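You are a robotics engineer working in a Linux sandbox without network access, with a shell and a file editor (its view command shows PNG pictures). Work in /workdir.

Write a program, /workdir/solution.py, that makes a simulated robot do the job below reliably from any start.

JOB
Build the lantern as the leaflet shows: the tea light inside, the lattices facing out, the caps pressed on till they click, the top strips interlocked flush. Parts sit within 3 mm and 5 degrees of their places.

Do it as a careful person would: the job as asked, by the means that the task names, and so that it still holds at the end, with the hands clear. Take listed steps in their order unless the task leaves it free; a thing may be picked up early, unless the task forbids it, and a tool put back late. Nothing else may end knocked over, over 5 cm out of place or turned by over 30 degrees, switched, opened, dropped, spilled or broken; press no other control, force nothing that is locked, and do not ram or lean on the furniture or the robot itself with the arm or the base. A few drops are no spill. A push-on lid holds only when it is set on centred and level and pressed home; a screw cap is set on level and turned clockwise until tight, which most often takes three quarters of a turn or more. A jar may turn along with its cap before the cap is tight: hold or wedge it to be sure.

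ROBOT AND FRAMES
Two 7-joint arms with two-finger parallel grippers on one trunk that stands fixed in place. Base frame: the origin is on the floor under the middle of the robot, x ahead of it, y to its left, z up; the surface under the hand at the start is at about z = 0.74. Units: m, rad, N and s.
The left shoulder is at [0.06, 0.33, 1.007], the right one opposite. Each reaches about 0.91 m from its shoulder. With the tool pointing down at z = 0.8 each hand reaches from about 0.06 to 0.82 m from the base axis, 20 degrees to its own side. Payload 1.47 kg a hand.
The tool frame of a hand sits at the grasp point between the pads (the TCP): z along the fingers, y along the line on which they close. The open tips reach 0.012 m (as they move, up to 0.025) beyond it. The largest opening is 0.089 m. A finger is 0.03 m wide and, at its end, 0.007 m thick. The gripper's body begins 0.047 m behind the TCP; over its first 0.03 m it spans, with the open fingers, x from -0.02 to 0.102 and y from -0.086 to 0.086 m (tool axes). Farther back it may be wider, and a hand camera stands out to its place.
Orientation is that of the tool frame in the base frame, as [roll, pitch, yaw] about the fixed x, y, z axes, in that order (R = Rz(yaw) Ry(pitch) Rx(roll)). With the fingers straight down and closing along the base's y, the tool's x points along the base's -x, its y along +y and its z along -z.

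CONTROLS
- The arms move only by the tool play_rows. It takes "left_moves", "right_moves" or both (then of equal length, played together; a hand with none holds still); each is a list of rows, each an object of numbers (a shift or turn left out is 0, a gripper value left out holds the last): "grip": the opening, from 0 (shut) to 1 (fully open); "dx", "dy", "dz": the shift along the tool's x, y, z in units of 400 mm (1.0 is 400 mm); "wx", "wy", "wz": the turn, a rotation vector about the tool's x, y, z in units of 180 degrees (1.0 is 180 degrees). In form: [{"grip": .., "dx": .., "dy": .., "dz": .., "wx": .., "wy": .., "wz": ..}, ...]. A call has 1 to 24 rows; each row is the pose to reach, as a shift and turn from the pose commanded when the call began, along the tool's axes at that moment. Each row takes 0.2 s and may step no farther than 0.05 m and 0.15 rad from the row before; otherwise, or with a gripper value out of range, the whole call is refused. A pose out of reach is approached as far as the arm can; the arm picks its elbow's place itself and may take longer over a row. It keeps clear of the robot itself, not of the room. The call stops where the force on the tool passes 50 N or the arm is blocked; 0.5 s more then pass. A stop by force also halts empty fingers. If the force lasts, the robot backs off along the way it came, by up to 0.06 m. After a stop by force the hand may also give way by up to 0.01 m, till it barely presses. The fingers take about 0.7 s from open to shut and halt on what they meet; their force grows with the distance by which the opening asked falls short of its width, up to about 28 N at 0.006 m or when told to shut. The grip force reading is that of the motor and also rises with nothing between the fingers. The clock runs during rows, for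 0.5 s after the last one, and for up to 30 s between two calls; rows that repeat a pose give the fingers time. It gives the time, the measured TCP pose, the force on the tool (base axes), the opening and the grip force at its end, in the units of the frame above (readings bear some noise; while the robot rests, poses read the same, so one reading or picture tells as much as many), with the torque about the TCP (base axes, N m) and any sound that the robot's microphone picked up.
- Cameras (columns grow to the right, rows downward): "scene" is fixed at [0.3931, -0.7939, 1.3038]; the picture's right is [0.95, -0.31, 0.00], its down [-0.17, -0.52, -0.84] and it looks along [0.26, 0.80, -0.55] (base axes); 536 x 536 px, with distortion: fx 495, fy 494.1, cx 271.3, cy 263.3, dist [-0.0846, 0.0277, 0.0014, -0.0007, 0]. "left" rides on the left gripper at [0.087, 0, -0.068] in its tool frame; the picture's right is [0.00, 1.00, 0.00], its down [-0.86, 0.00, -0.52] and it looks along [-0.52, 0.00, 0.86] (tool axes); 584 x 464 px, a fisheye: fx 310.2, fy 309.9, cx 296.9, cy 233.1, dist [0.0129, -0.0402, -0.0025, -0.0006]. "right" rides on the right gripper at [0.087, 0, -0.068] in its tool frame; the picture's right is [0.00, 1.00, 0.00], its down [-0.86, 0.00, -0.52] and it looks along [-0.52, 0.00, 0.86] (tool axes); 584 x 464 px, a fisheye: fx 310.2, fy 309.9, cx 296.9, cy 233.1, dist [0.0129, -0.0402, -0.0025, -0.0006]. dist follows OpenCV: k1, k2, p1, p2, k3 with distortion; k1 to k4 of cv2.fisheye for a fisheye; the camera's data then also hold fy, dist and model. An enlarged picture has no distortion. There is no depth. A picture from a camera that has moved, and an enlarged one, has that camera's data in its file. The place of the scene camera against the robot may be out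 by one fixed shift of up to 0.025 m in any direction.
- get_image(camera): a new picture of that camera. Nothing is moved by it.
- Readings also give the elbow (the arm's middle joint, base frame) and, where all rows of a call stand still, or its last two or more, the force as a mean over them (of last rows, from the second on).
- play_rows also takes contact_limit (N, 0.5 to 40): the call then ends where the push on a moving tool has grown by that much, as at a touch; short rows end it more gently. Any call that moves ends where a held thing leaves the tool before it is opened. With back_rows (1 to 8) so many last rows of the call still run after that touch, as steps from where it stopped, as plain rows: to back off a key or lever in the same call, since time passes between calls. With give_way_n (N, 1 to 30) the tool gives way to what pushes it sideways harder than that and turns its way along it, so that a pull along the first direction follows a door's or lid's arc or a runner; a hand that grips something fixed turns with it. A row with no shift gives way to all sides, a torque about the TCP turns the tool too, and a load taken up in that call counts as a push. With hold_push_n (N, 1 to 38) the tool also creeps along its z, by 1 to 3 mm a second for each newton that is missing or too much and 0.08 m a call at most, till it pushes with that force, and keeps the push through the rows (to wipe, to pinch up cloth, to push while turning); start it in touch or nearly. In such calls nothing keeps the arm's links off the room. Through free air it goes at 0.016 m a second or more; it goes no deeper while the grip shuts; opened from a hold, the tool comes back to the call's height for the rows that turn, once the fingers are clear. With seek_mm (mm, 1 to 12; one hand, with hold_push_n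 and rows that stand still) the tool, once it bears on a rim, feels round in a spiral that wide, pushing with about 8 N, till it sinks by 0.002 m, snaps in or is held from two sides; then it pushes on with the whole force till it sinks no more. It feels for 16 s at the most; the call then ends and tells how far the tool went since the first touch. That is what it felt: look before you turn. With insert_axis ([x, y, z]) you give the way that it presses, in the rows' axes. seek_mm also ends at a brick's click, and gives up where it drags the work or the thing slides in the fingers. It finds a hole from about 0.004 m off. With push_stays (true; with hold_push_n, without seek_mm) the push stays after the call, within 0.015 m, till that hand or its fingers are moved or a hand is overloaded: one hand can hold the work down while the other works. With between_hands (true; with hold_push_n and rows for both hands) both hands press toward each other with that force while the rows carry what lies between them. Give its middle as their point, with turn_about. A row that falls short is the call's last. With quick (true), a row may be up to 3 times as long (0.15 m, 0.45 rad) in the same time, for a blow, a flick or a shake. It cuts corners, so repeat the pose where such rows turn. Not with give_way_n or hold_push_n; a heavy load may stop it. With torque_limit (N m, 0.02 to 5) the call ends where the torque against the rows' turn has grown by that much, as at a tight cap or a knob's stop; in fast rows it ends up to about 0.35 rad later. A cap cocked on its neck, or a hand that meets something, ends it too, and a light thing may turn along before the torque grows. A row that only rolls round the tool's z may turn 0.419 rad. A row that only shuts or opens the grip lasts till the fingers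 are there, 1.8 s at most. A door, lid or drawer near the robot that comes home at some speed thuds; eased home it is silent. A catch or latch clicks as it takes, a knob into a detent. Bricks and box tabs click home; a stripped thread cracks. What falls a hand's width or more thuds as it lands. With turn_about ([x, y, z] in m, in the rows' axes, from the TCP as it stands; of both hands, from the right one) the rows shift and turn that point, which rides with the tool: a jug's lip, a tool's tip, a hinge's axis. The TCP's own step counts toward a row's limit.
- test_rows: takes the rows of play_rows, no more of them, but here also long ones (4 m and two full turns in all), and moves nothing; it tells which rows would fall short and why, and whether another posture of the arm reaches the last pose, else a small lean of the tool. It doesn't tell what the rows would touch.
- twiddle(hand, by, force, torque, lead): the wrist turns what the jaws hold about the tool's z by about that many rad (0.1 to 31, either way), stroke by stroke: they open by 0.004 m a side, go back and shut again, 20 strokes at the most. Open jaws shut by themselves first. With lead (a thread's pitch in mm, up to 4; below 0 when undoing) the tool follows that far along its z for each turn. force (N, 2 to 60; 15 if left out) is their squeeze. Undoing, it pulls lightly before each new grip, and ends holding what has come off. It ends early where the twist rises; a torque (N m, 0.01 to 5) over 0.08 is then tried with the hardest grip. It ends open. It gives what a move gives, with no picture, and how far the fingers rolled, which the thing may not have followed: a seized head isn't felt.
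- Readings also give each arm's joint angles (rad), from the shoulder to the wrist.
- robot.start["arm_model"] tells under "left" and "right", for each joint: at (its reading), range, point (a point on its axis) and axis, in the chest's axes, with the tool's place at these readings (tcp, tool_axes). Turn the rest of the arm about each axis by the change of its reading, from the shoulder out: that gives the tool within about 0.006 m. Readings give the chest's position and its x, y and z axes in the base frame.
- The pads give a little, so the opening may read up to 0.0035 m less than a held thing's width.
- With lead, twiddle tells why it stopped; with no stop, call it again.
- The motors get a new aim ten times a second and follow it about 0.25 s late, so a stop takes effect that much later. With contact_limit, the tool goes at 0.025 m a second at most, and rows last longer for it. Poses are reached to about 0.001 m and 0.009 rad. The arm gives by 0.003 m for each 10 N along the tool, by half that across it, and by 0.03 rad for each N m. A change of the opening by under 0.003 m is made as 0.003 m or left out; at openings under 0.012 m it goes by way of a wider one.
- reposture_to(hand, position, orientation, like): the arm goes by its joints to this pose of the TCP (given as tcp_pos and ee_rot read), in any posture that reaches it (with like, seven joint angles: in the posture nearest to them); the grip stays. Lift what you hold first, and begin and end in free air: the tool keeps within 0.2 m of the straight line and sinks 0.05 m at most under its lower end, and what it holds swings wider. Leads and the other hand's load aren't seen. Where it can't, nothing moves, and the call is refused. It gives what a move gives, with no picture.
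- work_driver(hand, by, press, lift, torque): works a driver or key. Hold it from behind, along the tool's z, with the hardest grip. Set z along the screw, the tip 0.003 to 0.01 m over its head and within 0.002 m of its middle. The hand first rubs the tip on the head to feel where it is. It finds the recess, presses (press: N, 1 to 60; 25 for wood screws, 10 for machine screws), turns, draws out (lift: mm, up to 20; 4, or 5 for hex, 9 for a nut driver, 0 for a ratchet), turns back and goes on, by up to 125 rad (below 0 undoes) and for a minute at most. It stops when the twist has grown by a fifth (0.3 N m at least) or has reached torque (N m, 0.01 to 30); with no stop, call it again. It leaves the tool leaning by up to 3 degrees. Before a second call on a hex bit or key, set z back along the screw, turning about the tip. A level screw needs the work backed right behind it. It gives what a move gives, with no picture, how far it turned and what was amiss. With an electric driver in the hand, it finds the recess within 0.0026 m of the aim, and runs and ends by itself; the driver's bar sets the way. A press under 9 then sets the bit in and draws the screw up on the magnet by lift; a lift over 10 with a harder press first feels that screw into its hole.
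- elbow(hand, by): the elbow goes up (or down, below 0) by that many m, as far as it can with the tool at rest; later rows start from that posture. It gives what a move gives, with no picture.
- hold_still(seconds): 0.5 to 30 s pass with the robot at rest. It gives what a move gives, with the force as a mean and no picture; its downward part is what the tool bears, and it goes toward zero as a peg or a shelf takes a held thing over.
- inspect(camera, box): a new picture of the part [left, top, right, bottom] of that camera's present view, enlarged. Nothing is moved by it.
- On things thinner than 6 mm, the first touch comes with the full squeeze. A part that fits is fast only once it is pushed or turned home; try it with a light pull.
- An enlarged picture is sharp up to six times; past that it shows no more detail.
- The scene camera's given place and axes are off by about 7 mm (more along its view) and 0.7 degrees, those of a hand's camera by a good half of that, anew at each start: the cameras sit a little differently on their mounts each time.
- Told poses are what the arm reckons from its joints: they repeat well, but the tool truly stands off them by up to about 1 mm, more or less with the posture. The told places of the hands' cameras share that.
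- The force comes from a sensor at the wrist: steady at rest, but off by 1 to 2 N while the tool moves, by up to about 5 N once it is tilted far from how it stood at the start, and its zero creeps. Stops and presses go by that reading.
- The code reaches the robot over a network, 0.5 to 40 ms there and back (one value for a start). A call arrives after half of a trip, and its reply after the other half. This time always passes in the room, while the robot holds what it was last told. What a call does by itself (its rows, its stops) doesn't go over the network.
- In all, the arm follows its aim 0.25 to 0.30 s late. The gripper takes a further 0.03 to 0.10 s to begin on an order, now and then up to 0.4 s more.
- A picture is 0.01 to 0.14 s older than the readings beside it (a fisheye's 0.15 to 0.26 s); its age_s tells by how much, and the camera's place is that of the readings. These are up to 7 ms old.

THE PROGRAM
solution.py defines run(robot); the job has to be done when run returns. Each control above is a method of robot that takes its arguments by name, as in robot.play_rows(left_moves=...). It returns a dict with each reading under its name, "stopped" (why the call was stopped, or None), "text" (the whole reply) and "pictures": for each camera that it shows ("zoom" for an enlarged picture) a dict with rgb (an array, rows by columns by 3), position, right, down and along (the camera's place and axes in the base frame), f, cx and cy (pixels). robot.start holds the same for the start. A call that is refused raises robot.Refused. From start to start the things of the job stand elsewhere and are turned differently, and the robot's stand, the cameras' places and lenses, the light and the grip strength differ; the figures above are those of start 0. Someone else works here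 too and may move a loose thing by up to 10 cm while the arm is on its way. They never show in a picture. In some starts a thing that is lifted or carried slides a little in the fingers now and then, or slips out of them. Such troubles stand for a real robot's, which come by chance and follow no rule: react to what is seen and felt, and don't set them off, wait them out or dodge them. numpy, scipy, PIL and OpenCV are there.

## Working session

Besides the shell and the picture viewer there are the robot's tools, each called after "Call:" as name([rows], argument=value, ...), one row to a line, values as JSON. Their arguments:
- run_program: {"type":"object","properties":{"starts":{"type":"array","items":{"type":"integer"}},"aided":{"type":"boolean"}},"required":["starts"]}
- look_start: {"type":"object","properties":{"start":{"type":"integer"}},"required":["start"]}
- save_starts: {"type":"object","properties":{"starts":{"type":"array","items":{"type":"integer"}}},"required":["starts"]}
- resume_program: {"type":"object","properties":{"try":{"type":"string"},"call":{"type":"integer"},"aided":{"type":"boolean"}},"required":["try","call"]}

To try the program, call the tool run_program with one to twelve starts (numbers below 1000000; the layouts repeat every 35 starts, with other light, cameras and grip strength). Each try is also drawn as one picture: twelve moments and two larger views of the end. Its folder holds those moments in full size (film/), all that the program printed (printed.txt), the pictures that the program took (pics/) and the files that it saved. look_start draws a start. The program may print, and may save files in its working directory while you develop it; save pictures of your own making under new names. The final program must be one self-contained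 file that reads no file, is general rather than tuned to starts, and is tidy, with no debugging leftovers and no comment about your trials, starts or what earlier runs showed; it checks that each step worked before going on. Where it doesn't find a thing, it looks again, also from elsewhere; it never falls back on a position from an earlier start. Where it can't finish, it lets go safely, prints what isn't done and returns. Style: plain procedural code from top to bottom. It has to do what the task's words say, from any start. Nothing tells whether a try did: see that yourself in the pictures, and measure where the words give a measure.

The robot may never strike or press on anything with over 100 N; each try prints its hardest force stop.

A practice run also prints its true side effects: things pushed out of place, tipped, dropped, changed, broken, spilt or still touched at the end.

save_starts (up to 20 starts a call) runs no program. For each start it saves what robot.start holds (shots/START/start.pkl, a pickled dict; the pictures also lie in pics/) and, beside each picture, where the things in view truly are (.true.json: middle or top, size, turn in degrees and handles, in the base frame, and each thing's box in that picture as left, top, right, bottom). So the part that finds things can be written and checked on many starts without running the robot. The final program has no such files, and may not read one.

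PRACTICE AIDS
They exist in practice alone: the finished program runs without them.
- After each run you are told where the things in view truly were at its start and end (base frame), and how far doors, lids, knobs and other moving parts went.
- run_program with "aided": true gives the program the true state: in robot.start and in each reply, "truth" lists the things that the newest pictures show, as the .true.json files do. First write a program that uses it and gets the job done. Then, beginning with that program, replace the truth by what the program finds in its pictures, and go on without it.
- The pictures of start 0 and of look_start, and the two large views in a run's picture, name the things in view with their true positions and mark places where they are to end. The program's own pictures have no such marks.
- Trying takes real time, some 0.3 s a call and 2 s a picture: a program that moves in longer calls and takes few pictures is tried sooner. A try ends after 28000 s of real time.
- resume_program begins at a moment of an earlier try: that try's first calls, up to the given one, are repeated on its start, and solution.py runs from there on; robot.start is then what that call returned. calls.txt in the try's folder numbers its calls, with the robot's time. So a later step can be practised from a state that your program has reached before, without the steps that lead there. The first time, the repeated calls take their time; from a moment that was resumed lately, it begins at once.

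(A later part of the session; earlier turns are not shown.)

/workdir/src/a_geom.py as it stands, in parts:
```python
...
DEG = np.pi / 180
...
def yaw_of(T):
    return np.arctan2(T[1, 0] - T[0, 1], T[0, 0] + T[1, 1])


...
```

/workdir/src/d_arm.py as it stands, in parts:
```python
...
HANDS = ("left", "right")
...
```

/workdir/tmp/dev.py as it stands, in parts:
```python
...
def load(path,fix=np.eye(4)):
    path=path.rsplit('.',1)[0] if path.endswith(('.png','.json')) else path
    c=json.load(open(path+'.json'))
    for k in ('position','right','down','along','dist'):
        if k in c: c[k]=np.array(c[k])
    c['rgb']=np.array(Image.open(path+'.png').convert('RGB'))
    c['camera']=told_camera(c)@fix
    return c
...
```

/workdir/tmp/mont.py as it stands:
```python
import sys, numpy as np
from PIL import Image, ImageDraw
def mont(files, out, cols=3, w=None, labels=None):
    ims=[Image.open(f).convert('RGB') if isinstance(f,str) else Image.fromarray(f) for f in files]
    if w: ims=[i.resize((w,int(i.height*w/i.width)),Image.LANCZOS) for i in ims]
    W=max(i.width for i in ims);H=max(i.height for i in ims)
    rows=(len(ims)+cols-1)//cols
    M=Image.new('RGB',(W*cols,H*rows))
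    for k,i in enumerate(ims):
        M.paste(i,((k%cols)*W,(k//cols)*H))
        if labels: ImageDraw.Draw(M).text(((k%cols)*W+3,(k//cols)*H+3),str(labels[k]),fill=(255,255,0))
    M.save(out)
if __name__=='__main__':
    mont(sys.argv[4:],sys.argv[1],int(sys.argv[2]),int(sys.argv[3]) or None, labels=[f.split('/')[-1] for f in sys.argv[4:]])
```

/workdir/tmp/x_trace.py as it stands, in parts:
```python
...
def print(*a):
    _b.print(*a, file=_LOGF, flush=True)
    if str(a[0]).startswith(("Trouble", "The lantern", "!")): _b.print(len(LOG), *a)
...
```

```bash
cd /workdir && cat src/j_work.py src/z_run.py
```

```text
# ---------------------------------------------------------------- picking and placing

ROUND = ("light", "cap")
SMALL = ("light", "cap", "lower strip", "upper strip")


def the_base():
    return of_kind("base")[0]


def levelled(T, like):
    """T with the height and slope of the pose like: only its shift and turn on the table are kept."""
    return pose(np.r_[T[:2, 3], like[2, 3]], turn(UP * yaw_of(T @ inverse(like))) @ like[:3, :3])


def lantern_shape(members):
    """The parts as one shape, in the base's axes."""
    forms, seats = [SHAPES[part["kind"]] for part in members], [part.get("seat", np.eye(4)) for part in members]
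    whole = {"boxes": [B for form, seat in zip(forms, seats) for B in placed(seat, form["boxes"])],
             "points": np.concatenate([apply(seat, form["points"]) for form, seat in zip(forms, seats)])}
    for name in ("tangents", "normals_a", "normals_b"):
        whole[name] = np.concatenate([form[name] @ seat[:3, :3].T for form, seat in zip(forms, seats)])
    for name in ("rounding", "weights"):
        whole[name] = np.concatenate([form[name] for form in forms])
    return whole


def move_lantern(T):
    the_base()["pose"] = T
    for part in seated():
        part["pose"] = T @ part["seat"]


def locate_lantern(picture):
    """Fit the base with all that is seated on it. Returns its pose as this picture shows it."""
    members = [the_base()] + seated()
    T, match = best_fit(picture, lantern_shape(members), the_base()["pose"], (2.5, 2.5, 1.2, 0.15, 0.15, 1),
                        screens_for(picture, *members))
    if match < 0.6:
        the_base()["lost"] = True
        raise Trouble("the lantern is not where it was")
    move_lantern(levelled(T, pose(UP * cell["table"])))
    return T


def locate_place(picture, kind, seat):
    """Where a place in the lantern is in this picture: by the whole lantern first, then by the parts that form it."""
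    T = locate_lantern(picture)
    if kind == "panel":
        members = [post for post in of_kind("post") if np.linalg.norm(post["seat"][:2, 3] - seat[:2, 3]) < 0.06]
    elif kind == "cap" or kind.endswith("strip"):
        members = [part for part in seated() if part["kind"] in ("frame", "lower strip")]
    else:
        return T @ seat
    mouth = T @ shifted(seat, UP * SINK[kind])
    finer, match = fit_shape(picture, lantern_shape(members), T, (0.8, 0.8, 0.6, 0.15, 0.15, 0.4),
                             screens_for(picture, *members), mouth, search=False)
    trace(picture, lantern_shape(members), screens_for(picture, *members), T, finer, match, mouth)
    return (finer if match > 0.6 else T) @ seat


def locate_held(picture, hand):
    """Find how the part really sits between the fingers; if it has slid or swung there, try all along the pads."""
    part = cell["held"][hand]
    form, screens = SHAPES[part["kind"]], screens_for(picture, part)
    spread = (1.8, 0.8, 1.8, 0.4, 0.4 if part["kind"] == "panel" else 1.0, 0.4)
    pads = picture["tool"] @ pose((0, 0, tip_reach(part["thickness"]) - 0.012))
    guess = picture["tool"] @ part["gripped"]
    T, match = best_fit(picture, form, guess, spread, screens, pads)
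    if match < 0.86:
        for slide in np.arange(0, min(0.036, 0.8 * corners(form["boxes"])[:, 2].max()), 0.005):
            other, other_match = fit_shape(picture, form, shifted(guess, -UP * slide), (2.5, 0.8, 2.5, 0.6, 4, 0.5), screens, pads)
            if other_match > match + 0.04:
                T, match = other, other_match
        trace(picture, form, screens, guess, T, match, pads)
    if match < 0.55:
        part["lost"] = True
        raise Trouble("the %s does not sit in the fingers as it should" % part["kind"])
    part.update(pose=T, grip=inverse(picture["tool"]) @ T)
    if not near(guess, T, 3 * MM, 2 * DEG):
        part["gripped"] = part["grip"]


def pick(hand, part, grasp):
    """Look at the part from just above it, grip it and lift it free. Returns False if it has to be planned anew."""
    travel(hand, backed_off(part["pose"] @ grasp["closing"]), grasp["thickness"] + 2 * SPARE)
    picture = look(hand, corners(solid(part)))
    T, match = best_fit(picture, SHAPES[part["kind"]], part["pose"], (2.5, 2.5, 0.7, 0.2, 0.2, 0.01 if part["kind"] in ROUND else 1.5),
                        screens_for(picture, part))
    if match < 0.6:
        part["lost"] = True
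        raise Trouble("the %s is not where it was" % part["kind"])
    part["pose"] = levelled(T, part["pose"])
    if tell_notches(part, [picture]):
        return False
    goal = pose(T[:3, 3], part["pose"][:3, :3]) @ grasp["closing"]
    nudge(hand, backed_off(goal, 0.03) @ inverse(picture["tool"]))
    if feel(hand, 0.03 * goal[:3, 2], 5):
        short = dot(goal[:3, 3] - tool(hand)[:3, 3], goal[:3, 2])
        print("  touched", short * 1000)
        nudge(hand, pose(-goal[:3, 2] * (0.002 if short < 0.004 else BACK_OFF)))
        if short >= 0.004:
            raise Trouble("the fingers met something over the %s" % part["kind"])
    set_opening(hand, 0)
    print("  width", opening(hand), cell["reading"][hand + "_contact_force"], cell["reading"][hand + "_finger_force"],
          to_vector(inverse(goal) @ tool(hand)) * 1000)
    part.update(grip=inverse(grasp["pose"]), gripped=inverse(grasp["pose"]), thickness=grasp["thickness"], origin=part["pose"])
    cell["held"][hand] = part
    check_hold(hand)
    if opening(hand) > grasp["thickness"] + 3 * MM or feel(hand, UP * LIFT.get(part["kind"], 0.01), 10):
        let_go(hand)
        part["lost"] = True
        raise Trouble("the %s did not come up as it should" % part["kind"])
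    return True


def let_go(hand):
    """Open the fingers and draw them back."""
    cell["held"].pop(hand, None)
    set_opening(hand, opening(hand) + 2 * SPARE)
    nudge(hand, pose(-BACK_OFF * tool(hand)[:3, 2]))


# What has to be in the picture round a place, beside the part that is held over it.
VIEW = {"light": box(-60, 60, -60, 60, 0, 6), "post": box(-35, 35, -35, 35, -10, 0), "panel": box(-68, 68, -30, 30, 100, 150),
        "frame": box(-70, 70, -70, 70, 0, 25), "cap": box(-30, 30, -30, 30, 0, 11),
        "lower strip": box(-72, 72, -30, 30, 0, 8), "upper strip": box(-72, 72, -30, 30, 0, 8)}


def align(hand, seat, rise, tolerance, aside=(0, 0, 0)):
    """Bring the held part over its place by pictures that show both. Returns the height at which the tool seats it."""
    part = cell["held"][hand]
    for _ in range(4):
        picture = look(hand, corners(solid(part) + placed(the_base()["pose"] @ seat, [VIEW[part["kind"]]])))
        target = shifted(locate_place(picture, part["kind"], seat), UP * rise + aside)
        locate_held(picture, hand)
        if part["kind"] in ROUND:
            target = target @ level(0, 0, 0, yaw_of(inverse(target) @ part["pose"]))
        shift = target[:3, 3] - part["pose"][:3, 3]
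        crooked = np.linalg.norm(to_vector(inverse(part["pose"]) @ target)[3:]) > (1.5 if part["kind"] in ROUND else 0.6) * DEG
        print("  align", to_vector(inverse(part["pose"]) @ target) * 1000)
        floor = tool(hand)[2, 3] + shift[2] - rise
        if np.linalg.norm(shift[:2]) < tolerance and not crooked:
            nudge(hand, pose(shift * (0.7, 0.7, 1)))
            break
        nudge(hand, target @ inverse(part["pose"]) if crooked else pose(shift))
    return floor


def lower(hand, floor, force):
    """Lower the held part to the height floor, gently at the mouth and at the bottom. Returns how far above it it stops."""
    sink = SINK[cell["held"][hand]["kind"]]
    for end, step in [(sink - 0.008, 0.002), (0.006, 0.005)] * (sink > 0.05) + [(-0.004, 0.002)]:
        way = floor + end - tool(hand)[2, 3]
        if way < 0 and feel(hand, UP * way, force, step):
            break
    return tool(hand)[2, 3] - floor


def insert(hand, seat):
    """Lower the held part into its place; where it lands on a rim, lift it, look again and try a little to one side."""
    part = cell["held"][hand]
    kind = part["kind"]
    travel(hand, shifted(the_base()["pose"] @ seat, UP * approach_height(kind)) @ inverse(part["grip"]))
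    if kind == "panel":
        align(hand, seat, approach_height(kind), 0.003)
        feel(hand, UP * (SINK[kind] + HOVER / 2 - approach_height(kind)), 3, 0.003)
    ahead = unit(np.cross(tool(hand)[:3, 1], UP))
    first_grip = part["grip"]
    for x, y in ((0, 0), (0, 0), (1.3, 0), (-1.3, 0), (0, 1.2), (0, -1.2), (2.3, 0), (-2.3, 0)):
        floor = align(hand, seat, SINK[kind] + HOVER * (0.5 if kind == "panel" else 0.7), 0.001, (x * ahead + y * tool(hand)[:3, 1]) * MM)
        if np.linalg.norm(to_vector(inverse(first_grip) @ part["grip"])[3:]) > 8 * DEG and kind == "panel":
            break
        top = tool(hand)[2, 3]
        for force in (3, 6, 10) if kind.endswith("strip") else (3, 6):
            short = lower(hand, floor, force)
            print("  down", force, round(short * 1000, 1), cell["reading"][hand + "_contact_force"])
            if short < {"cap": 0.0045, "panel": 0.005 if force == 3 else 0.03}.get(kind, 0.0025):
                return
            if short > SINK[kind] - 0.0022:
                break
        feel(hand, UP * (top - tool(hand)[2, 3]), 8)
    raise Trouble("the %s does not go into its place" % kind)


def check_seat(hand, part, seat):
    """See, with the hand drawn back, whether the part that was let go sits in its place."""
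    part["pose"] = the_base()["pose"] @ seat
    picture = look(hand, corners(solid(part) + placed(part["pose"], [VIEW[part["kind"]]])))
    target = locate_place(picture, part["kind"], seat)
    T, match = best_fit(picture, SHAPES[part["kind"]], target, (0.8, 0.8, 2, 0.6, 0.6, 0.01 if part["kind"] in ROUND else 0.6),
                        screens_for(picture, part))
    error = to_vector(inverse(target) @ T)
    print("  seat", round(match, 2), error / ([MM] * 3 + [DEG] * 3))
    part["pose"] = T
    if match < 0.55:
        part["lost"] = True
    if match < 0.55 or np.linalg.norm(error[:3]) > (0.006 if part["kind"] == "cap" else 0.0035) or np.linalg.norm(error[3:]) > 4 * DEG:
        raise Trouble("the %s does not sit in its place" % part["kind"])


def on_table(points, margin):
    """Which points lie over the table top, at least that far from its edge."""
    depth = ndimage.distance_transform_edt(np.pad(cell["area"], 1))[1:-1, 1:-1] * MAP_STEP
    cells = np.clip(np.round((points[..., :2] - MAP_CORNER) / MAP_STEP).astype(int), 0, np.array(MAP_SIZE) - 1)
    return depth[cells[..., 0], cells[..., 1]] > margin


def lantern_room(T):
    """The room that the finished lantern takes up."""
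    return placed(T, [box(-74, 74, -74, 74, 0, 182)])


def free_spots(part, keep_clear):
    """Poses on the open table for a small part, the ones that suit both hands first."""
    yaws = [0.0] if part["kind"] in ROUND else np.arange(4) * np.pi / 4
    spots = np.array([level(x, y, cell["table"], yaw) for x in np.arange(0.3, 0.72, 0.02) for y in np.arange(-0.35, 0.5, 0.02) for yaw in yaws])
    reach = np.max([np.linalg.norm(spots[:, :2, 3] - cell["shoulder"][hand][:2], axis=1) for hand in HANDS], axis=0)
    outline_points = corners(SHAPES[part["kind"]]["boxes"])
    fine = on_table(outline_points @ spots[:, :3, :3].transpose(0, 2, 1) + spots[:, None, :3, 3], 0.012).all(axis=1)
    fine &= gaps(spots, placed(np.eye(4), SHAPES[part["kind"]]["boxes"]), obstacles(part)[1:]) > 0.026
    fine &= gaps(spots, placed(np.eye(4), SHAPES[part["kind"]]["boxes"], 0.025), keep_clear) > 0.025
    return spots[fine][np.argsort(reach[fine])]


def set_down(hand, spot):
    part = cell["held"][hand]
    travel(hand, shifted(spot, UP * HOVER) @ inverse(part["grip"]))
    feel(hand, -UP * (HOVER + 0.006), 3)
    landed = levelled(part["pose"], spot)
    let_go(hand)
    part["pose"] = landed


def put_back(hand):
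    """Put the held part down where it came from."""
    part = cell["held"][hand]
    rise = LIFT.get(part["kind"], 0.01)
    travel(hand, shifted(part["origin"], UP * rise) @ inverse(part["grip"]))
    feel(hand, -UP * (rise + 0.004), 4)
    let_go(hand)
    part["pose"] = part["origin"]


def set_aside(part, keep_clear=(), onward=None):
    """Put a small part down in the open: out of the way, or where onward(part) says that it can be taken on from."""
    turns = np.arange(12) * np.pi / 6 if part["kind"] in ROUND else (0, np.pi)
    options = []
    for spot in free_spots(part, list(keep_clear) + lantern_room(the_base()["pose"]))[:150]:
        targets = [spot @ level(0, 0, 0, yaw) for yaw in turns]
        first = plan(part, targets, HOVER)
        then = first and (onward(dict(part, pose=spot), obstacles(part)) if onward else dict(score=0))
        if then:
            options.append((first["score"] + then["score"], len(options), first, targets[first["target"]]))
        if len(options) == 8:
            break
    if not options:
        raise Trouble("no way to move the %s" % part["kind"])
    _, _, chosen, spot = max(options)
    print("aside", part["kind"], chosen["hand"], round(chosen["grasp"]["cost"], 2), part["pose"][:2, 3], spot[:2, 3])
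    if pick(chosen["hand"], part, chosen["grasp"]):
        set_down(chosen["hand"], spot)


def fit_next(kind):
    """Take one part of this kind, the farthest first, and put it into a free place."""
    part = max((part for part in of_kind(kind) if "seat" not in part), key=lambda part: part["pose"][0, 3], default=None)
    if part is None:
        raise Trouble("no %s was found" % kind)
    free = free_places(kind)

    def onward(part, others=None):
        return plan(part, [the_base()["pose"] @ seat for _, seat in free], approach_height(kind), others)

    chosen = onward(part)
    if chosen is None:
        if kind not in SMALL:
            raise Trouble("the %s is out of reach" % kind)
        return set_aside(part, onward=onward)
    hand, (name, seat) = chosen["hand"], free[chosen["target"]]
    print(kind, hand, round(chosen["grasp"]["cost"], 2), name)
    if pick(hand, part, chosen["grasp"]):
        snaps = cell["snaps"]
        insert(hand, seat)
        let_go(hand)
        check_seat(hand, part, seat)
        part.update(place=name, seat=seat, pose=the_base()["pose"] @ seat, clicked=cell["snaps"] > snaps)


# ---------------------------------------------------------------- work with the shut fingers

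def poke_pose(points, leans, spared=()):
    """A hand and its pose for bringing the shut finger tips down to the first point and along the others; least lean first."""
    options = []
    for hand, lean, yaw in itertools.product(HANDS, leans, np.arange(24) * np.pi / 12):
        T = pinch((0, 0, 15 * np.sin(lean)), yaw, lean, 0)["pose"]
        poses = np.array([shifted(T, point + UP * up) for point in points for up in (0, BACK_OFF)])
        comfort = ease(hand, poses).min()
        if comfort > 0.05:
            options.append((lean - 0.3 * min(comfort, 0.5) + 0.03 * np.linalg.norm(poses[0] - tool(hand)), hand, poses))
    for _, hand, poses in sorted(options, key=lambda option: option[0]):
        if room(hand, poses, 0.01, obstacles(*spared)).min() > 0.004:
            return hand, poses[0]
    raise Trouble("no hand gets there")


def press_cap(cap):
    """Press a cap down on its pin with the finger tips until it clicks."""
    crown = cap["seat"] @ pose(UP * 0.019)
    hand, T = poke_pose([(the_base()["pose"] @ crown)[:3, 3]], [0.0, 0.1, 0.2], [cap])
    travel(hand, shifted(T, UP * 0.025), 0)
    expected = the_base()["pose"] @ crown
    picture = look(hand, corners(placed(cap["pose"], [box(-40, 40, -40, 40, 0, 20)])))
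    seen = locate_place(picture, "cap", crown)
    nudge(hand, pose(T[:3, 3] + seen[:3, 3] - expected[:3, 3] + UP * 0.012 - picture["tool"][:3, 3]))
    floor, snaps = tool(hand)[2, 3] - 0.012, cell["snaps"]
    for push in [0.017] + [0.0035] * 12:
        feel(hand, -UP * push, 18)
        force = cell["reading"][hand + "_contact_force"][2]
        print("  press", round((tool(hand)[2, 3] - floor) * 1000, 1), force, cell["reading"].get("heard"))
        cap["clicked"] |= cell["snaps"] > snaps
        if force > (15 if cap["clicked"] else 41):
            break
    nudge(hand, pose(UP * (floor + 0.025 - cell["command"][hand][2, 3])))
    if not cap["clicked"]:
        raise Trouble("a cap did not click")


def in_the_way(start, site):
    """The small parts that lie in the base's path or too near its new site."""
    path = [shifted(start, f * (site - start)[:3, 3]) for f in np.linspace(0, 1, 9)]
    return [part for part in cell["parts"] if part["kind"] in SMALL and "seat" not in part and (
        gaps(path, SHAPES["base"]["boxes"], solid(part)).min() < (0.012 if np.any(site != start) else 0)
        or part["kind"] != "light" and gaps([site], placed(np.eye(4), SHAPES["base"]["boxes"], 0.02), solid(part))[0] < 0.02)]


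def choose_site():
    """Where the base is best put so that the hands reach all round it; it stays if that is good enough."""
    start = the_base()["pose"]
    firm = cell["fixtures"] + [B for part in cell["parts"] if part["kind"] not in SMALL + ("base",) for B in solid(part)]
    needed = min(0.012, gaps([start], SHAPES["base"]["boxes"], firm)[0] - 0.001)
    shifts = np.array([(x, y, 0) for x in range(-32, 11) for y in range(-10, 11)]) * 0.01
    sites = shifted(np.broadcast_to(start, (len(shifts), 4, 4)), shifts)
    left, right = (np.linalg.norm(sites[:, :2, 3] - cell["shoulder"][hand][:2], axis=1) for hand in HANDS)
    length = np.linalg.norm(shifts, axis=1)
    costs = 40 * np.maximum(left - 0.565, 0) + np.clip((right - 0.64) / 0.08, 0, 1) + length + 0.25 * (length > 0)
    costs += 10 * ~on_table(corners(solid(the_base())) + shifts[:, None], 0.015).all(axis=1) * (length > 0)
    best, best_cost = start, np.inf
    for k in np.argsort(costs):
        if costs[k] >= best_cost:
            break
        clear = gaps([shifted(start, f * shifts[k]) for f in np.linspace(0, 1, 9)], SHAPES["base"]["boxes"], firm)
        if clear.min() > needed and (clear[-1] > 0.018 or length[k] == 0):
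            cost = costs[k] + 0.25 * len(in_the_way(start, sites[k]))
            if cost < best_cost:
                best, best_cost = sites[k], cost
    return best


def set_base():
    """Clear the ground round the base and slide it within easy reach, by the finger tips in its recess."""
    base, site = the_base(), choose_site()
    shift = (site - base["pose"])[:3, 3]
    print("site", base["pose"][:2, 3], site[:2, 3])
    passage = [B for f in np.linspace(0, 1, 5) for B in lantern_room(shifted(base["pose"], f * shift))]
    for part in in_the_way(base["pose"], site):
        set_aside(part, passage)
    for part in cell["parts"]:
        gone = [other for other in cell["parts"] if other["kind"] not in SMALL and part["kind"] != "light"]
        if (part["kind"] in SMALL and not plan(part, [part["pose"]], HOVER, obstacles(part, base, *gone) + lantern_room(site))
                and plan(part, [part["pose"]], HOVER)):
            set_aside(part, passage)
    if not shift.any():
        return
    recess = base["pose"][:3, 3] + UP * 0.016
    hand, T = poke_pose([recess + f * shift for f in np.linspace(0, 1, 5)], [0.0, 0.15, 0.3, 0.45], [base])
    travel(hand, shifted(T, UP * BACK_OFF), 0)
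    picture = look(hand, corners(solid(base)))
    seen = locate_lantern(picture)[:3, 3] + UP * 0.016
    nudge(hand, pose(T[:3, 3] + seen - recess + UP * 0.015 - picture["tool"][:3, 3]))
    floor = tool(hand)[2, 3] - 0.015
    feel(hand, -UP * 0.02, 3)
    print("  recess", hand, round((tool(hand)[2, 3] - floor) * 1000, 1), T[:3, 2])
    if tool(hand)[2, 3] - floor < 0.0035:
        nudge(hand, pose(UP * 0.001))
        start = tool(hand)[:3, 3]
        shift = (site - base["pose"])[:3, 3]
        blocked = feel(hand, shift + 0.004 * unit(shift), 12)
        print("  dragged", blocked, cell["reading"][hand + "_contact_force"])
        feel(hand, -0.003 * unit(shift), 5)
        move_lantern(shifted(base["pose"], (tool(hand)[:3, 3] - start) * (1, 1, 0)))
    nudge(hand, pose(UP * BACK_OFF))
    locate_lantern(look(hand, corners(solid(base))))
    if np.linalg.norm(base["pose"][:2, 3] - site[:2, 3]) > 0.02:
        raise Trouble("the base did not come along")


# ---------------------------------------------------------------- the job

def tidy_up():
    """Empty the hands, and find the parts that have gone astray."""
    for hand in list(cell["held"]):
        put_back(hand)
    if any(part.get("lost") for part in cell["parts"]):
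        find_again()


def attempt(step, *arguments):
    """Do a step. After a trouble, tidy up and try it anew."""
    for _ in range(5):
        try:
            tidy_up()
            return step(*arguments)
        except Trouble as trouble:
            print("Trouble:", trouble)
    raise Trouble("gave up on %s" % step.__name__.replace("_", " "))


def run(robot):
    begin(robot)
    try:
        attempt(take_stock)
        attempt(set_base)
        for kind in SINK:
            while free_places(kind):
                attempt(fit_next, kind)
            if kind == "cap":
                for cap in of_kind("cap"):
                    attempt(press_cap, cap)
        print("The lantern is built.")
    except Trouble as trouble:
        print("The lantern is not finished:", trouble)
    for hand in HANDS:
        park(hand)
```

```bash
cd /workdir && ls; ls tries 2>/dev/null | tail -30; cat tmp/t13.py tmp/t14.py tmp/x_resume.py tmp/x_main.py tmp/x_trace.py tmp/x_log.py tmp/ed.py tmp/stats.py
```

```text
pics
runs
shots
solution.py
src
start0
tmp
exec(open('tmp/dev.py').read())
import glob,sys
def snapcell(run,k=-1):
    f=sorted(glob.glob(f'runs/{run}/snap_*.pkl'))[k]; cell.update(pickle.load(open(f,'rb')))
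    L=pickle.load(open(f'runs/{run}/log.pkl','rb')); n=int(f[-8:-4]); cell['reading']=[q for _,_,q in L[:n] if 'left_tcp_pos' in q][-1]; return L
def show():
    for p in cell['parts']:
        if 'seat' not in p: print(p['kind'],p['pose'][:3,3].round(3),round(yaw_of(p['pose'])/DEG),p.get('lost',''))
def survey_of(run,first=True):
    """survey pictures of a run with the cameras fixed as in its first snapshot"""
    snapcell(run,1); fs=[f for f in sorted(glob.glob(f'runs/{run}/pics/*.png')) if f.endswith(('left.png','right.png')) and not os.path.basename(f).startswith('000')]
    fs=fs[:16] if first else fs[-16:]
    return [load(f,cell['camera_fix']['left' if 'left' in os.path.basename(f) else 'right']) for f in fs]
# offline plan of a whole run from its first snapshot
exec(open('tmp/t13.py').read())
def tool(h): return PARKED[h]
def pick(hand,part,grasp):
    part['grip']=inverse(grasp['pose']); cell['held'][hand]=part; part['at']=shifted(part['pose']@grasp['closing'],UP*LIFT.get(part['kind'],.01))
    way(hand,PARKED[hand],backed_off(part['pose']@grasp['closing']),grasp['thickness']+.014,None); out.append(f"{part['kind'][:2]}{hand[0].upper()}{grasp['cost']/DEG:.0f}"); part['thickness']=grasp['thickness']; return True
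def way(hand,a,b,w,held):
    if find_way(hand,a,b,w,obstacles(held),load_of(hand) if held else []) is None: out.append('NOWAY')
def set_down(hand,spot):
    p=cell['held'][hand]; way(hand,p['at'],shifted(spot,UP*HOVER)@inverse(p['grip']),p['thickness'],p); cell['held'].pop(hand); p['pose']=spot; out[-1]+='>'
def insert(hand,seat):
    p=cell['held'][hand]; way(hand,p['at'],shifted(the_base()['pose']@seat,UP*approach_height(p['kind']))@inverse(p['grip']),p['thickness'],p)
def let_go(hand): cell['held'].pop(hand)
def check_seat(*a): pass
class Stop(Exception): pass
def travel(*a): raise Stop()
_p=print
def print(*a): pass
for run in sys.argv[1:]:
    snapcell(run,0 if run<"020" else 1); out=[]; t0=time.time(); site=choose_site()
    try:
        try: set_base()
        except Stop: pass
        the_base()['pose']=site
        for kind in SINK:
            while free_places(kind): fit_next(kind)
    except Trouble as e: out.append(str(e))
    _p(run,' '.join(out),round(time.time()-t0,1))

def restore(robot, run, k=-1):
    import glob
    f = sorted(glob.glob("/workdir/runs/%s/snap_*.pkl" % run))[k] if k < 0 else "/workdir/runs/%s/snap_%04d.pkl" % (run, k)
    cell.update(pickle.load(open(f, "rb")))
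    cell.update(robot=robot, reading=robot.start)
    r = call("hold_still", seconds=0.5)
    for h in HANDS: cell["command"][h] = tool(h)
def say(*a): print("!", *a)
def F(h): return np.array(cell["reading"][h + "_contact_force"])
def true(name, near_xy, camera="scene"):
    r = call("get_image", camera=camera)
    c = [t for t in r["truth"] if name in t["name"]]
    t = min(c, key=lambda t: np.linalg.norm(np.array(t["centre"][:2]) - near_xy)); say(t["centre"], t["yaw"], t["tilt"], t["foot_top_z"]); return t

import pickle, time as _t
_T0 = _t.time()
def snap(name):
    pickle.dump({k: v for k, v in cell.items() if k not in ("robot", "reading")}, open("snap_%04d.pkl" % len(LOG), "wb"))
    print("== call", len(LOG), name, "t=%.0f" % cell["reading"]["time_s"], "wall=%.0f" % (_t.time() - _T0))
_tidy_up = tidy_up
def tidy_up():
    snap("step")
    _tidy_up()

from PIL import Image as _Image
_N = [0]
def trace(picture, form, screens, guess, T, match, pivot):
    kind = next((k for k, v in SHAPES.items() if v is form), "lantern")
    pv = guess if pivot is None else pivot
    d = to_vector(inverse(pv) @ T @ inverse(guess) @ pv) / ([MM] * 3 + [DEG] * 3)
    if "n" not in picture:
        _N[0] += 1; picture["n"] = _N[0]; picture["k"] = 0
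        picture["im"] = np.clip(picture["rgb"] * 1.3, 0, 255).astype(np.uint8)
    print("    #%d %s m=%.2f" % (picture["n"], kind.replace(" ", "_"), match), d)
    p, n, w = visible_edges(picture, form, T, screens)
    col = [(255, 0, 0), (0, 255, 255), (255, 255, 0), (255, 0, 255), (0, 255, 0)][picture["k"] % 5]; picture["k"] += 1
    for u in (project(picture, apply(T, p)) if len(p) else []):
        cv2.circle(picture["im"], (int(u[0] * 16), int(u[1] * 16)), 12, col, -1, cv2.LINE_AA, 4)
    _Image.fromarray(picture["im"]).save("ov_%03d.jpg" % picture["n"], quality=88)
    FITS.append(dict(n=picture["n"], kind=kind, guess=guess, T=T, match=match, pivot=pivot, screens=screens))
    if picture["n"] not in PICS:
        PICS[picture["n"]] = {k: v for k, v in picture.items() if k not in ("im", "edge_maps", "tints", "rgb")}
        PICS[picture["n"]]["png"] = cv2.imencode(".jpg", picture["rgb"], [cv2.IMWRITE_JPEG_QUALITY, 96])[1]
FITS, PICS = [], {}
import builtins as _b
_LOGF = open("trace.txt", "w")
def print(*a):
    _b.print(*a, file=_LOGF, flush=True)
    if str(a[0]).startswith(("Trouble", "The lantern", "!")): _b.print(len(LOG), *a)
_run0 = run
def run(robot):
    import pickle
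    try: _run0(robot)
    finally:
        pickle.dump((FITS, PICS), open("fits.pkl", "wb"))
        print("WALL", {k: round(v) for k, v in WALL.items()})

import pickle, time as _time
LOG, WALL = [], {}
class Spy:
    def __init__(self, robot): self._r = robot; self.start = robot.start; self.Refused = robot.Refused
    def __getattr__(self, name):
        def f(**a):
            t = _time.time(); r = getattr(self._r, name)(**a); WALL[name] = WALL.get(name, 0) + _time.time() - t
            q = {k: v for k, v in r.items() if k != 'pictures'}
            LOG.append((name, a, q)); return r
        return f
_run = run
def run(robot):
    np.set_printoptions(precision=2, suppress=True, linewidth=170)
    try: _run(Spy(robot))
    finally: pickle.dump(LOG, open('log.pkl', 'wb'))
def sub(p,a,b):
    p='/workdir/'+p; s=open(p).read(); assert s.count(a)==1,(p,a,s.count(a)); open(p,'w').write(s.replace(a,b))
def cut(p,a,b,new):
    p='/workdir/'+p; s=open(p).read(); i=s.index(a); j=s.index(b,i) if b else len(s); open(p,'w').write(s[:i]+new+s[j:])
d,f,g,h,i,j='src/d_arm.py','src/f_find.py','src/g_move.py','src/h_look.py','src/i_plan.py','src/j_work.py'
import sys,glob,re,collections,numpy as np
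D=collections.defaultdict(list); tries=collections.defaultdict(list); seat=collections.defaultdict(list); slide=[]; low=[]
for f in sorted(sum([glob.glob(f'runs/{p}*/trace.txt') for p in sys.argv[1:]],[])):
    run=f.split('/')[1]; kind=None; downs=[]; aligns=0
    for l in open(f):
        m=re.match(r'(light|post|panel|frame|cap|lower strip|upper strip) (left|right) ',l)
        if m: kind=m.group(1); downs=[]; aligns=0
        if l.startswith('== call'): callno=l.split()[2]
        if l.startswith('  down'): downs.append(float(l.split()[2]))
        m=re.match(r'\s+#(\d+) (\S+) m=(\S+) \[(.*)\]',l)
        if m:
            v=np.array(m.group(4).split(),float)
            if float(m.group(3))<0.72: low.append((run,m.group(1),m.group(2),m.group(3)))
            if m.group(2)!='lantern' and abs(v[2])>3.5: slide.append((run,m.group(1),m.group(2),v[:3].tolist()))
        if l.startswith('  seat'):
            D[kind].append(downs[-1]); seat[kind].append(np.array(l.split('[')[1].split(']')[0].split(),float))
            if len(downs)>1: tries[kind].append((run[-7:],callno,downs))
for k in D: print(k,len(D[k]),'last down pct',np.percentile(D[k],[0,10,50,90,100]).round(1),'seat max',abs(np.array(seat[k])).max(0))
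for k in tries:
    for t in tries[k]: print(k,t)
print('slides',slide); print('low',low)
```

```bash
cd /workdir && ls runs | tail -40 | tr '\n' ' '; ls pics | head; ls shots | wc -l; cat tmp/dev.py
```

```text
015_start46 015_start50 015_start51 015_start52 015_start56 015_start59 015_start60 015_start61 015_start63 015_start66 015_start67 016_start52 017_start52 018_start52 019_start48 019_start49 019_start50 019_start51 019_start52 019_start59 019_start66 019_start70 019_start71 019_start76 019_start78 019_start79 020_start100 020_start71 020_start76 020_start79 020_start80 020_start82 020_start88 020_start89 020_start92 020_start93 020_start97 020_start99 021_start79 022_start79 35
import sys, json, glob, os, time, pickle
sys.path.insert(0,'/workdir/tmp')
from mont import mont
from PIL import Image
for _f in sorted(glob.glob('/workdir/src/*.py')): exec(compile(open(_f).read(),_f,'exec'))
np.set_printoptions(precision=2,suppress=True,linewidth=170)
def load(path,fix=np.eye(4)):
    path=path.rsplit('.',1)[0] if path.endswith(('.png','.json')) else path
    c=json.load(open(path+'.json'))
    for k in ('position','right','down','along','dist'):
        if k in c: c[k]=np.array(c[k])
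    c['rgb']=np.array(Image.open(path+'.png').convert('RGB'))
    c['camera']=told_camera(c)@fix
    return c
def overlay(pic,items,scale=1,gain=1.4,crop=None):
    im=cv2.resize(np.clip(pic['rgb']*gain,0,255).astype(np.uint8),None,fx=scale,fy=scale,interpolation=cv2.INTER_CUBIC)
    cols=[(255,0,0),(0,255,255),(255,255,0),(255,0,255),(0,255,0),(80,80,255)]
    allp=[]
    for k,it in enumerate(items):
        form,T=it[:2]; scr=it[2] if len(it)>2 else ()
        p,n,w=visible_edges(pic,SHAPES[form] if isinstance(form,str) else form,T,scr)
        if not len(p): continue
        uv=(project(pic,apply(T,p))+0.5)*scale-0.5; allp.append(uv)
        for u in uv: cv2.circle(im,(int(u[0]*16),int(u[1]*16)),14,cols[k%6],-1,cv2.LINE_AA,4)
    if crop and allp:
        a=np.concatenate(allp); lo=np.maximum(a.min(0)-crop,0).astype(int); hi=(a.max(0)+crop).astype(int); im=im[lo[1]:hi[1],lo[0]:hi[0]]
    return np.ascontiguousarray(im)
```

View /workdir/start0/pics/000_scene.png

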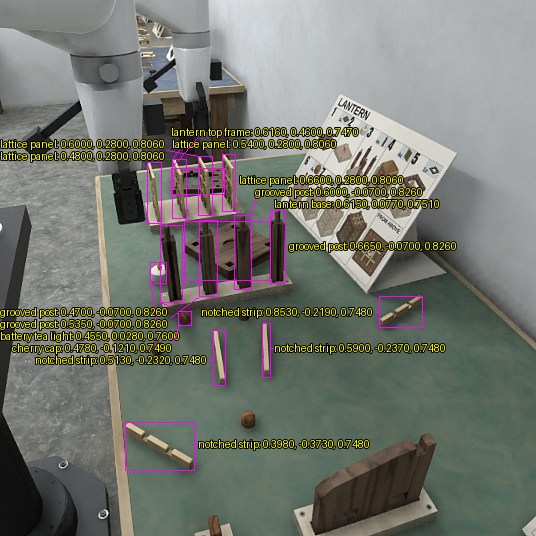

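```bash
cd /workdir && ls shots | tr '\n' ' '; ls shots/0 shots/0/pics; cat shots/0/pics/*scene*.true.json | head -60
```

```text
0 1 10 11 12 13 14 15 16 17 18 19 2 20 21 22 23 24 25 26 27 28 29 3 30 31 32 33 34 4 5 6 7 8 9 shots/0:
pics
start.pkl

shots/0/pics:
000_left.json
000_left.png
000_left.true.json
000_right.json
000_right.png
000_right.true.json
000_scene.json
000_scene.png
000_scene.true.json
{"time_s": 0.0, "things": [{"name": "lantern base", "centre": [0.615, 0.077, 0.751], "size": [0.148, 0.148, 0.022], "yaw": -153.0, "tilt": 0, "foot_top_z": [0.74, 0.762], "box": [184, 221, 270, 280]}, {"name": "battery tea light", "centre": [0.455, 0.028, 0.76], "size": [0.038, 0.038, 0.04], "yaw": -34.0, "tilt": 0, "foot_top_z": [0.74, 0.78], "box": [150, 262, 166, 283]}, {"name": "grooved post", "centre": [0.47, -0.07, 0.826], "size": [0.022, 0.022, 0.163], "yaw": -180.0, "tilt": 0, "foot_top_z": [0.744, 0.907], "box": [160, 225, 182, 302]}, {"name": "lattice panel", "centre": [0.48, 0.28, 0.806], "size": [0.097, 0.006, 0.124], "yaw": -90.0, "tilt": 0, "foot_top_z": [0.744, 0.868], "box": [147, 162, 161, 223]}, {"name": "notched strip", "centre": [0.853, -0.219, 0.748], "size": [0.112, 0.008, 0.016], "yaw": 20.0, "tilt": 0, "foot_top_z": [0.74, 0.756], "box": [379, 296, 422, 327]}, {"name": "grooved post", "centre": [0.535, -0.07, 0.826], "size": [0.022, 0.022, 0.163], "yaw": 90.0, "tilt": 0, "foot_top_z": [0.744, 0.907], "box": [199, 220, 217, 296]}, {"name": "lattice panel", "centre": [0.54, 0.28, 0.806], "size": [0.097, 0.006, 0.124], "yaw": -90.0, "tilt": 0, "foot_top_z": [0.744, 0.868], "box": [172, 159, 186, 218]}, {"name": "notched strip", "centre": [0.398, -0.373, 0.748], "size": [0.112, 0.008, 0.016], "yaw": 131.0, "tilt": 0, "foot_top_z": [0.74, 0.756], "box":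 [125, 422, 194, 470]}, {"name": "grooved post", "centre": [0.6, -0.07, 0.826], "size": [0.022, 0.022, 0.163], "yaw": 90.0, "tilt": 0, "foot_top_z": [0.744, 0.907], "box": [234, 215, 251, 289]}, {"name": "lattice panel", "centre": [0.6, 0.28, 0.806], "size": [0.097, 0.006, 0.124], "yaw": -90.0, "tilt": 0, "foot_top_z": [0.744, 0.868], "box": [198, 156, 212, 215]}, {"name": "notched strip", "centre": [0.59, -0.237, 0.748], "size": [0.112, 0.008, 0.016], "yaw": -105.0, "tilt": 180, "foot_top_z": [0.74, 0.756], "box": [262, 323, 270, 377]}, {"name": "grooved post", "centre": [0.665, -0.07, 0.826], "size": [0.022, 0.022, 0.163], "yaw": -180.0, "tilt": 0, "foot_top_z": [0.744, 0.907], "box": [270, 210, 285, 283]}, {"name": "lattice panel", "centre": [0.66, 0.28, 0.806], "size": [0.097, 0.006, 0.124], "yaw": -90.0, "tilt": 0, "foot_top_z": [0.744, 0.868], "box": [222, 154, 235, 211]}, {"name": "notched strip", "centre": [0.513, -0.232, 0.748], "size": [0.112, 0.008, 0.016], "yaw": -97.0, "tilt": 180, "foot_top_z": [0.74, 0.756], "box": [213, 330, 225, 385]}, {"name": "lantern top frame", "centre": [0.616, 0.46, 0.747], "size": [0.14, 0.14, 0.014], "yaw": 167.0, "tilt": 0, "foot_top_z": [0.74, 0.754], "box": [171, 168, 224, 194]}, {"name": "cherry cap", "centre": [0.478, -0.121, 0.749], "size": [0.02, 0.02, 0.019], "yaw": -89.0, "tilt": 0, "foot_top_z": [0.74, 0.759], "box": [178, 311, 191, 325]}]}
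```

```bash
cd /workdir && cat > tmp/t20.py <<'EOF'
exec(open('tmp/t13.py').read())
runs=sorted(set(os.path.dirname(f).split('/')[1] for f in glob.glob('runs/*/snap_*.pkl')))
seen={}
for run in runs:
    st=int(run.split('start')[1])
    if st in seen: continue
    fs=sorted(glob.glob(f'runs/{run}/snap_*.pkl'))
    for f in fs[:3]:
        c=pickle.load(open(f,'rb'))
        if c.get('parts'): break
    else: continue
    seen[st]=1
    far=[]
    for p in c['parts']:
        d=min(np.linalg.norm(p['pose'][:2,3]-c['shoulder'][h][:2]) for h in HANDS)
        far.append((round(d,3),p['kind'],p['pose'][:2,3].round(3).tolist(),round(yaw_of(p['pose'])/DEG)))
    far.sort(reverse=True)
    print(st,st%35,round(c['table'],3),far[:2])
print(c['shoulder'])
EOF
python3 tmp/t20.py
```

```text
3 3 0.741 [(np.float64(0.604), 'cap', [0.66, -0.26], 0), (np.float64(0.594), 'post', [0.616, -0.12], 180)]
4 4 0.741 [(np.float64(0.812), 'cap', [0.816, 0.034], 0), (np.float64(0.738), 'frame', [0.78, 0.492], -37)]
37 2 0.742 [(np.float64(0.785), 'cap', [0.794, 0.052], 0), (np.float64(0.762), 'lower strip', [0.818, -0.256], 22)]
38 3 0.742 [(np.float64(0.604), 'cap', [0.66, -0.26], 0), (np.float64(0.592), 'post', [0.614, -0.12], 180)]
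39 4 0.74 [(np.float64(0.811), 'cap', [0.814, 0.032], 0), (np.float64(0.738), 'frame', [0.78, 0.49], -37)]
40 5 0.74 [(np.float64(0.747), 'cap', [0.778, -0.122], 0), (np.float64(0.742), 'lower strip', [0.802, -0.324], 20)]
42 7 0.74 [(np.float64(0.744), 'lower strip', [0.784, -0.156], -88), (np.float64(0.725), 'post', [0.716, -0.02], 180)]
46 11 0.741 [(np.float64(0.747), 'cap', [0.762, -0.074], 0), (np.float64(0.694), 'lower strip', [0.742, -0.202], -24)]
48 13 0.74 [(np.float64(0.784), 'cap', [0.804, -0.082], 0), (np.float64(0.679), 'post', [0.664, -0.02], 180)]
49 14 0.739 [(np.float64(0.619), 'cap', [0.586, 0.004], 0), (np.float64(0.612), 'post', [0.614, -0.07], 180)]
50 15 0.741 [(np.float64(0.683), 'cap', [0.702, -0.098], 0), (np.float64(0.567), 'post', [0.564, -0.07], 180)]
51 16 0.741 [(np.float64(0.796), 'cap', [0.836, -0.154], 0), (np.float64(0.721), 'post', [0.716, 0.03], 180)]
52 17 0.74 [(np.float64(0.679), 'upper strip', [0.686, -0.068], -76), (np.float64(0.677), 'post', [0.666, 0.028], 180)]
55 20 0.741 [(np.float64(0.755), 'upper strip', [0.766, -0.064], -66), (np.float64(0.674), 'post', [0.664, 0.03], 180)]
56 21 0.741 [(np.float64(0.791), 'cap', [0.85, -0.286], 0), (np.float64(0.753), 'cap', [0.8, -0.192], 0)]
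59 24 0.74 [(np.float64(0.763), 'cap', [0.756, 0.018], 0), (np.float64(0.682), 'cap', [0.71, 0.124], 0)]
60 25 0.741 [(np.float64(0.847), 'cap', [0.89, -0.16], 0), (np.float64(0.826), 'lower strip', [0.882, -0.246], 64)]
61 26 0.741 [(np.float64(0.765), 'lower strip', [0.766, 0.036], -68), (np.float64(0.703), 'cap', [0.75, -0.196], 0)]
63 28 0.74 [(np.float64(0.623), 'frame', [0.674, 0.436], -5), (np.float64(0.613), 'post', [0.616, -0.07], 180)]
66 31 0.741 [(np.float64(0.721), 'cap', [0.75, -0.122], 0), (np.float64(0.659), 'post', [0.666, -0.07], 180)]
67 32 0.741 [(np.float64(0.65), 'cap', [0.628, 0.014], 0), (np.float64(0.613), 'post', [0.616, -0.07], 180)]
70 0 0.74 [(np.float64(0.8), 'lower strip', [0.852, -0.218], 20), (np.float64(0.657), 'post', [0.664, -0.07], 180)]
71 1 0.74 [(np.float64(0.853), 'lower strip', [0.87, -0.062], -38), (np.float64(0.781), 'cap', [0.83, -0.2], 0)]
76 6 0.741 [(np.float64(0.817), 'upper strip', [0.836, -0.076], -76), (np.float64(0.77), 'post', [0.766, -0.022], 180)]
78 8 0.74 [(np.float64(0.613), 'cap', [0.656, -0.188], 0), (np.float64(0.607), 'base', [0.598, 0.05], 14)]
79 9 0.741 [(np.float64(0.739), 'lower strip', [0.798, -0.362], 55), (np.float64(0.688), 'post', [0.716, -0.12], 180)]
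100 30 0.741 [(np.float64(0.753), 'upper strip', [0.806, -0.228], -57), (np.float64(0.748), 'cap', [0.808, -0.318], 0)]
80 10 0.741 [(np.float64(0.823), 'lower strip', [0.852, -0.108], 57), (np.float64(0.706), 'post', [0.716, -0.068], 180)]
82 12 0.742 [(np.float64(0.762), 'lower strip', [0.748, -0.002], 24), (np.float64(0.674), 'post', [0.664, 0.03], 180)]
88 18 0.742 [(np.float64(0.774), 'cap', [0.772, 0.026], 0), (np.float64(0.721), 'post', [0.716, 0.03], 180)]
89 19 0.741 [(np.float64(0.783), 'cap', [0.838, -0.24], 0), (np.float64(0.705), 'upper strip', [0.738, -0.138], -82)]
92 22 0.74 [(np.float64(0.785), 'cap', [0.808, -0.092], 0), (np.float64(0.705), 'post', [0.716, -0.07], 180)]
93 23 0.741 [(np.float64(0.864), 'cap', [0.876, -0.046], 0), (np.float64(0.748), 'post', [0.765, 0.081], -179)]
97 27 0.741 [(np.float64(0.739), 'cap', [0.798, -0.29], 0), (np.float64(0.728), 'lower strip', [0.776, -0.2], -29)]
99 29 0.74 [(np.float64(0.741), 'lower strip', [0.788, -0.192], -64), (np.float64(0.66), 'post', [0.666, -0.068], 180)]
{'left': array([0.06, 0.33, 1.01]), 'right': array([ 0.06, -0.33,  1.01])}
```

```bash
cd /workdir && python3 tmp/stats.py 01 020 | cut -c1-2500; grep -l "not in the fingers" runs/*/trace.txt runs/*/printed.txt | tr '\n' ' '; ls runs | tr '\n' ' '
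```

```text
runs/014_start48/trace.txt runs/015_start52/trace.txt runs/019_start79/trace.txt runs/020_start76/trace.txt runs/020_start79/trace.txt runs/020_start82/trace.txt runs/014_start48/printed.txt runs/015_start52/printed.txt runs/019_start79/printed.txt runs/020_start76/printed.txt runs/020_start79/printed.txt runs/020_start82/printed.txt 002_start1 004_start0 005_start0 006_start0 007_start0 007_start19 007_start23 007_start28 008_start0 008_start11 008_start13 008_start2 008_start21 008_start26 008_start28 008_start3 008_start34 008_start4 008_start5 008_start7 009_start2 009_start3 009_start7 010_start35 011_start3 012_start3 013_start3 013_start4 014_start37 014_start38 014_start39 014_start40 014_start42 014_start46 014_start48 014_start49 014_start50 014_start51 014_start52 014_start55 015_start39 015_start46 015_start50 015_start51 015_start52 015_start56 015_start59 015_start60 015_start61 015_start63 015_start66 015_start67 016_start52 017_start52 018_start52 019_start48 019_start49 019_start50 019_start51 019_start52 019_start59 019_start66 019_start70 019_start71 019_start76 019_start78 019_start79 020_start100 020_start71 020_start76 020_start79 020_start80 020_start82 020_start88 020_start89 020_start92 020_start93 020_start97 020_start99 021_start79 022_start79 Traceback (most recent call last):
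  File "/workdir/tmp/stats.py", line 9, in <module>
    if l.startswith('  down'): downs.append(float(l.split()[2]))
                                            ~~~~~^^^^^^^^^^^^^^
ValueError: could not convert string to float: '[-0.9'
```

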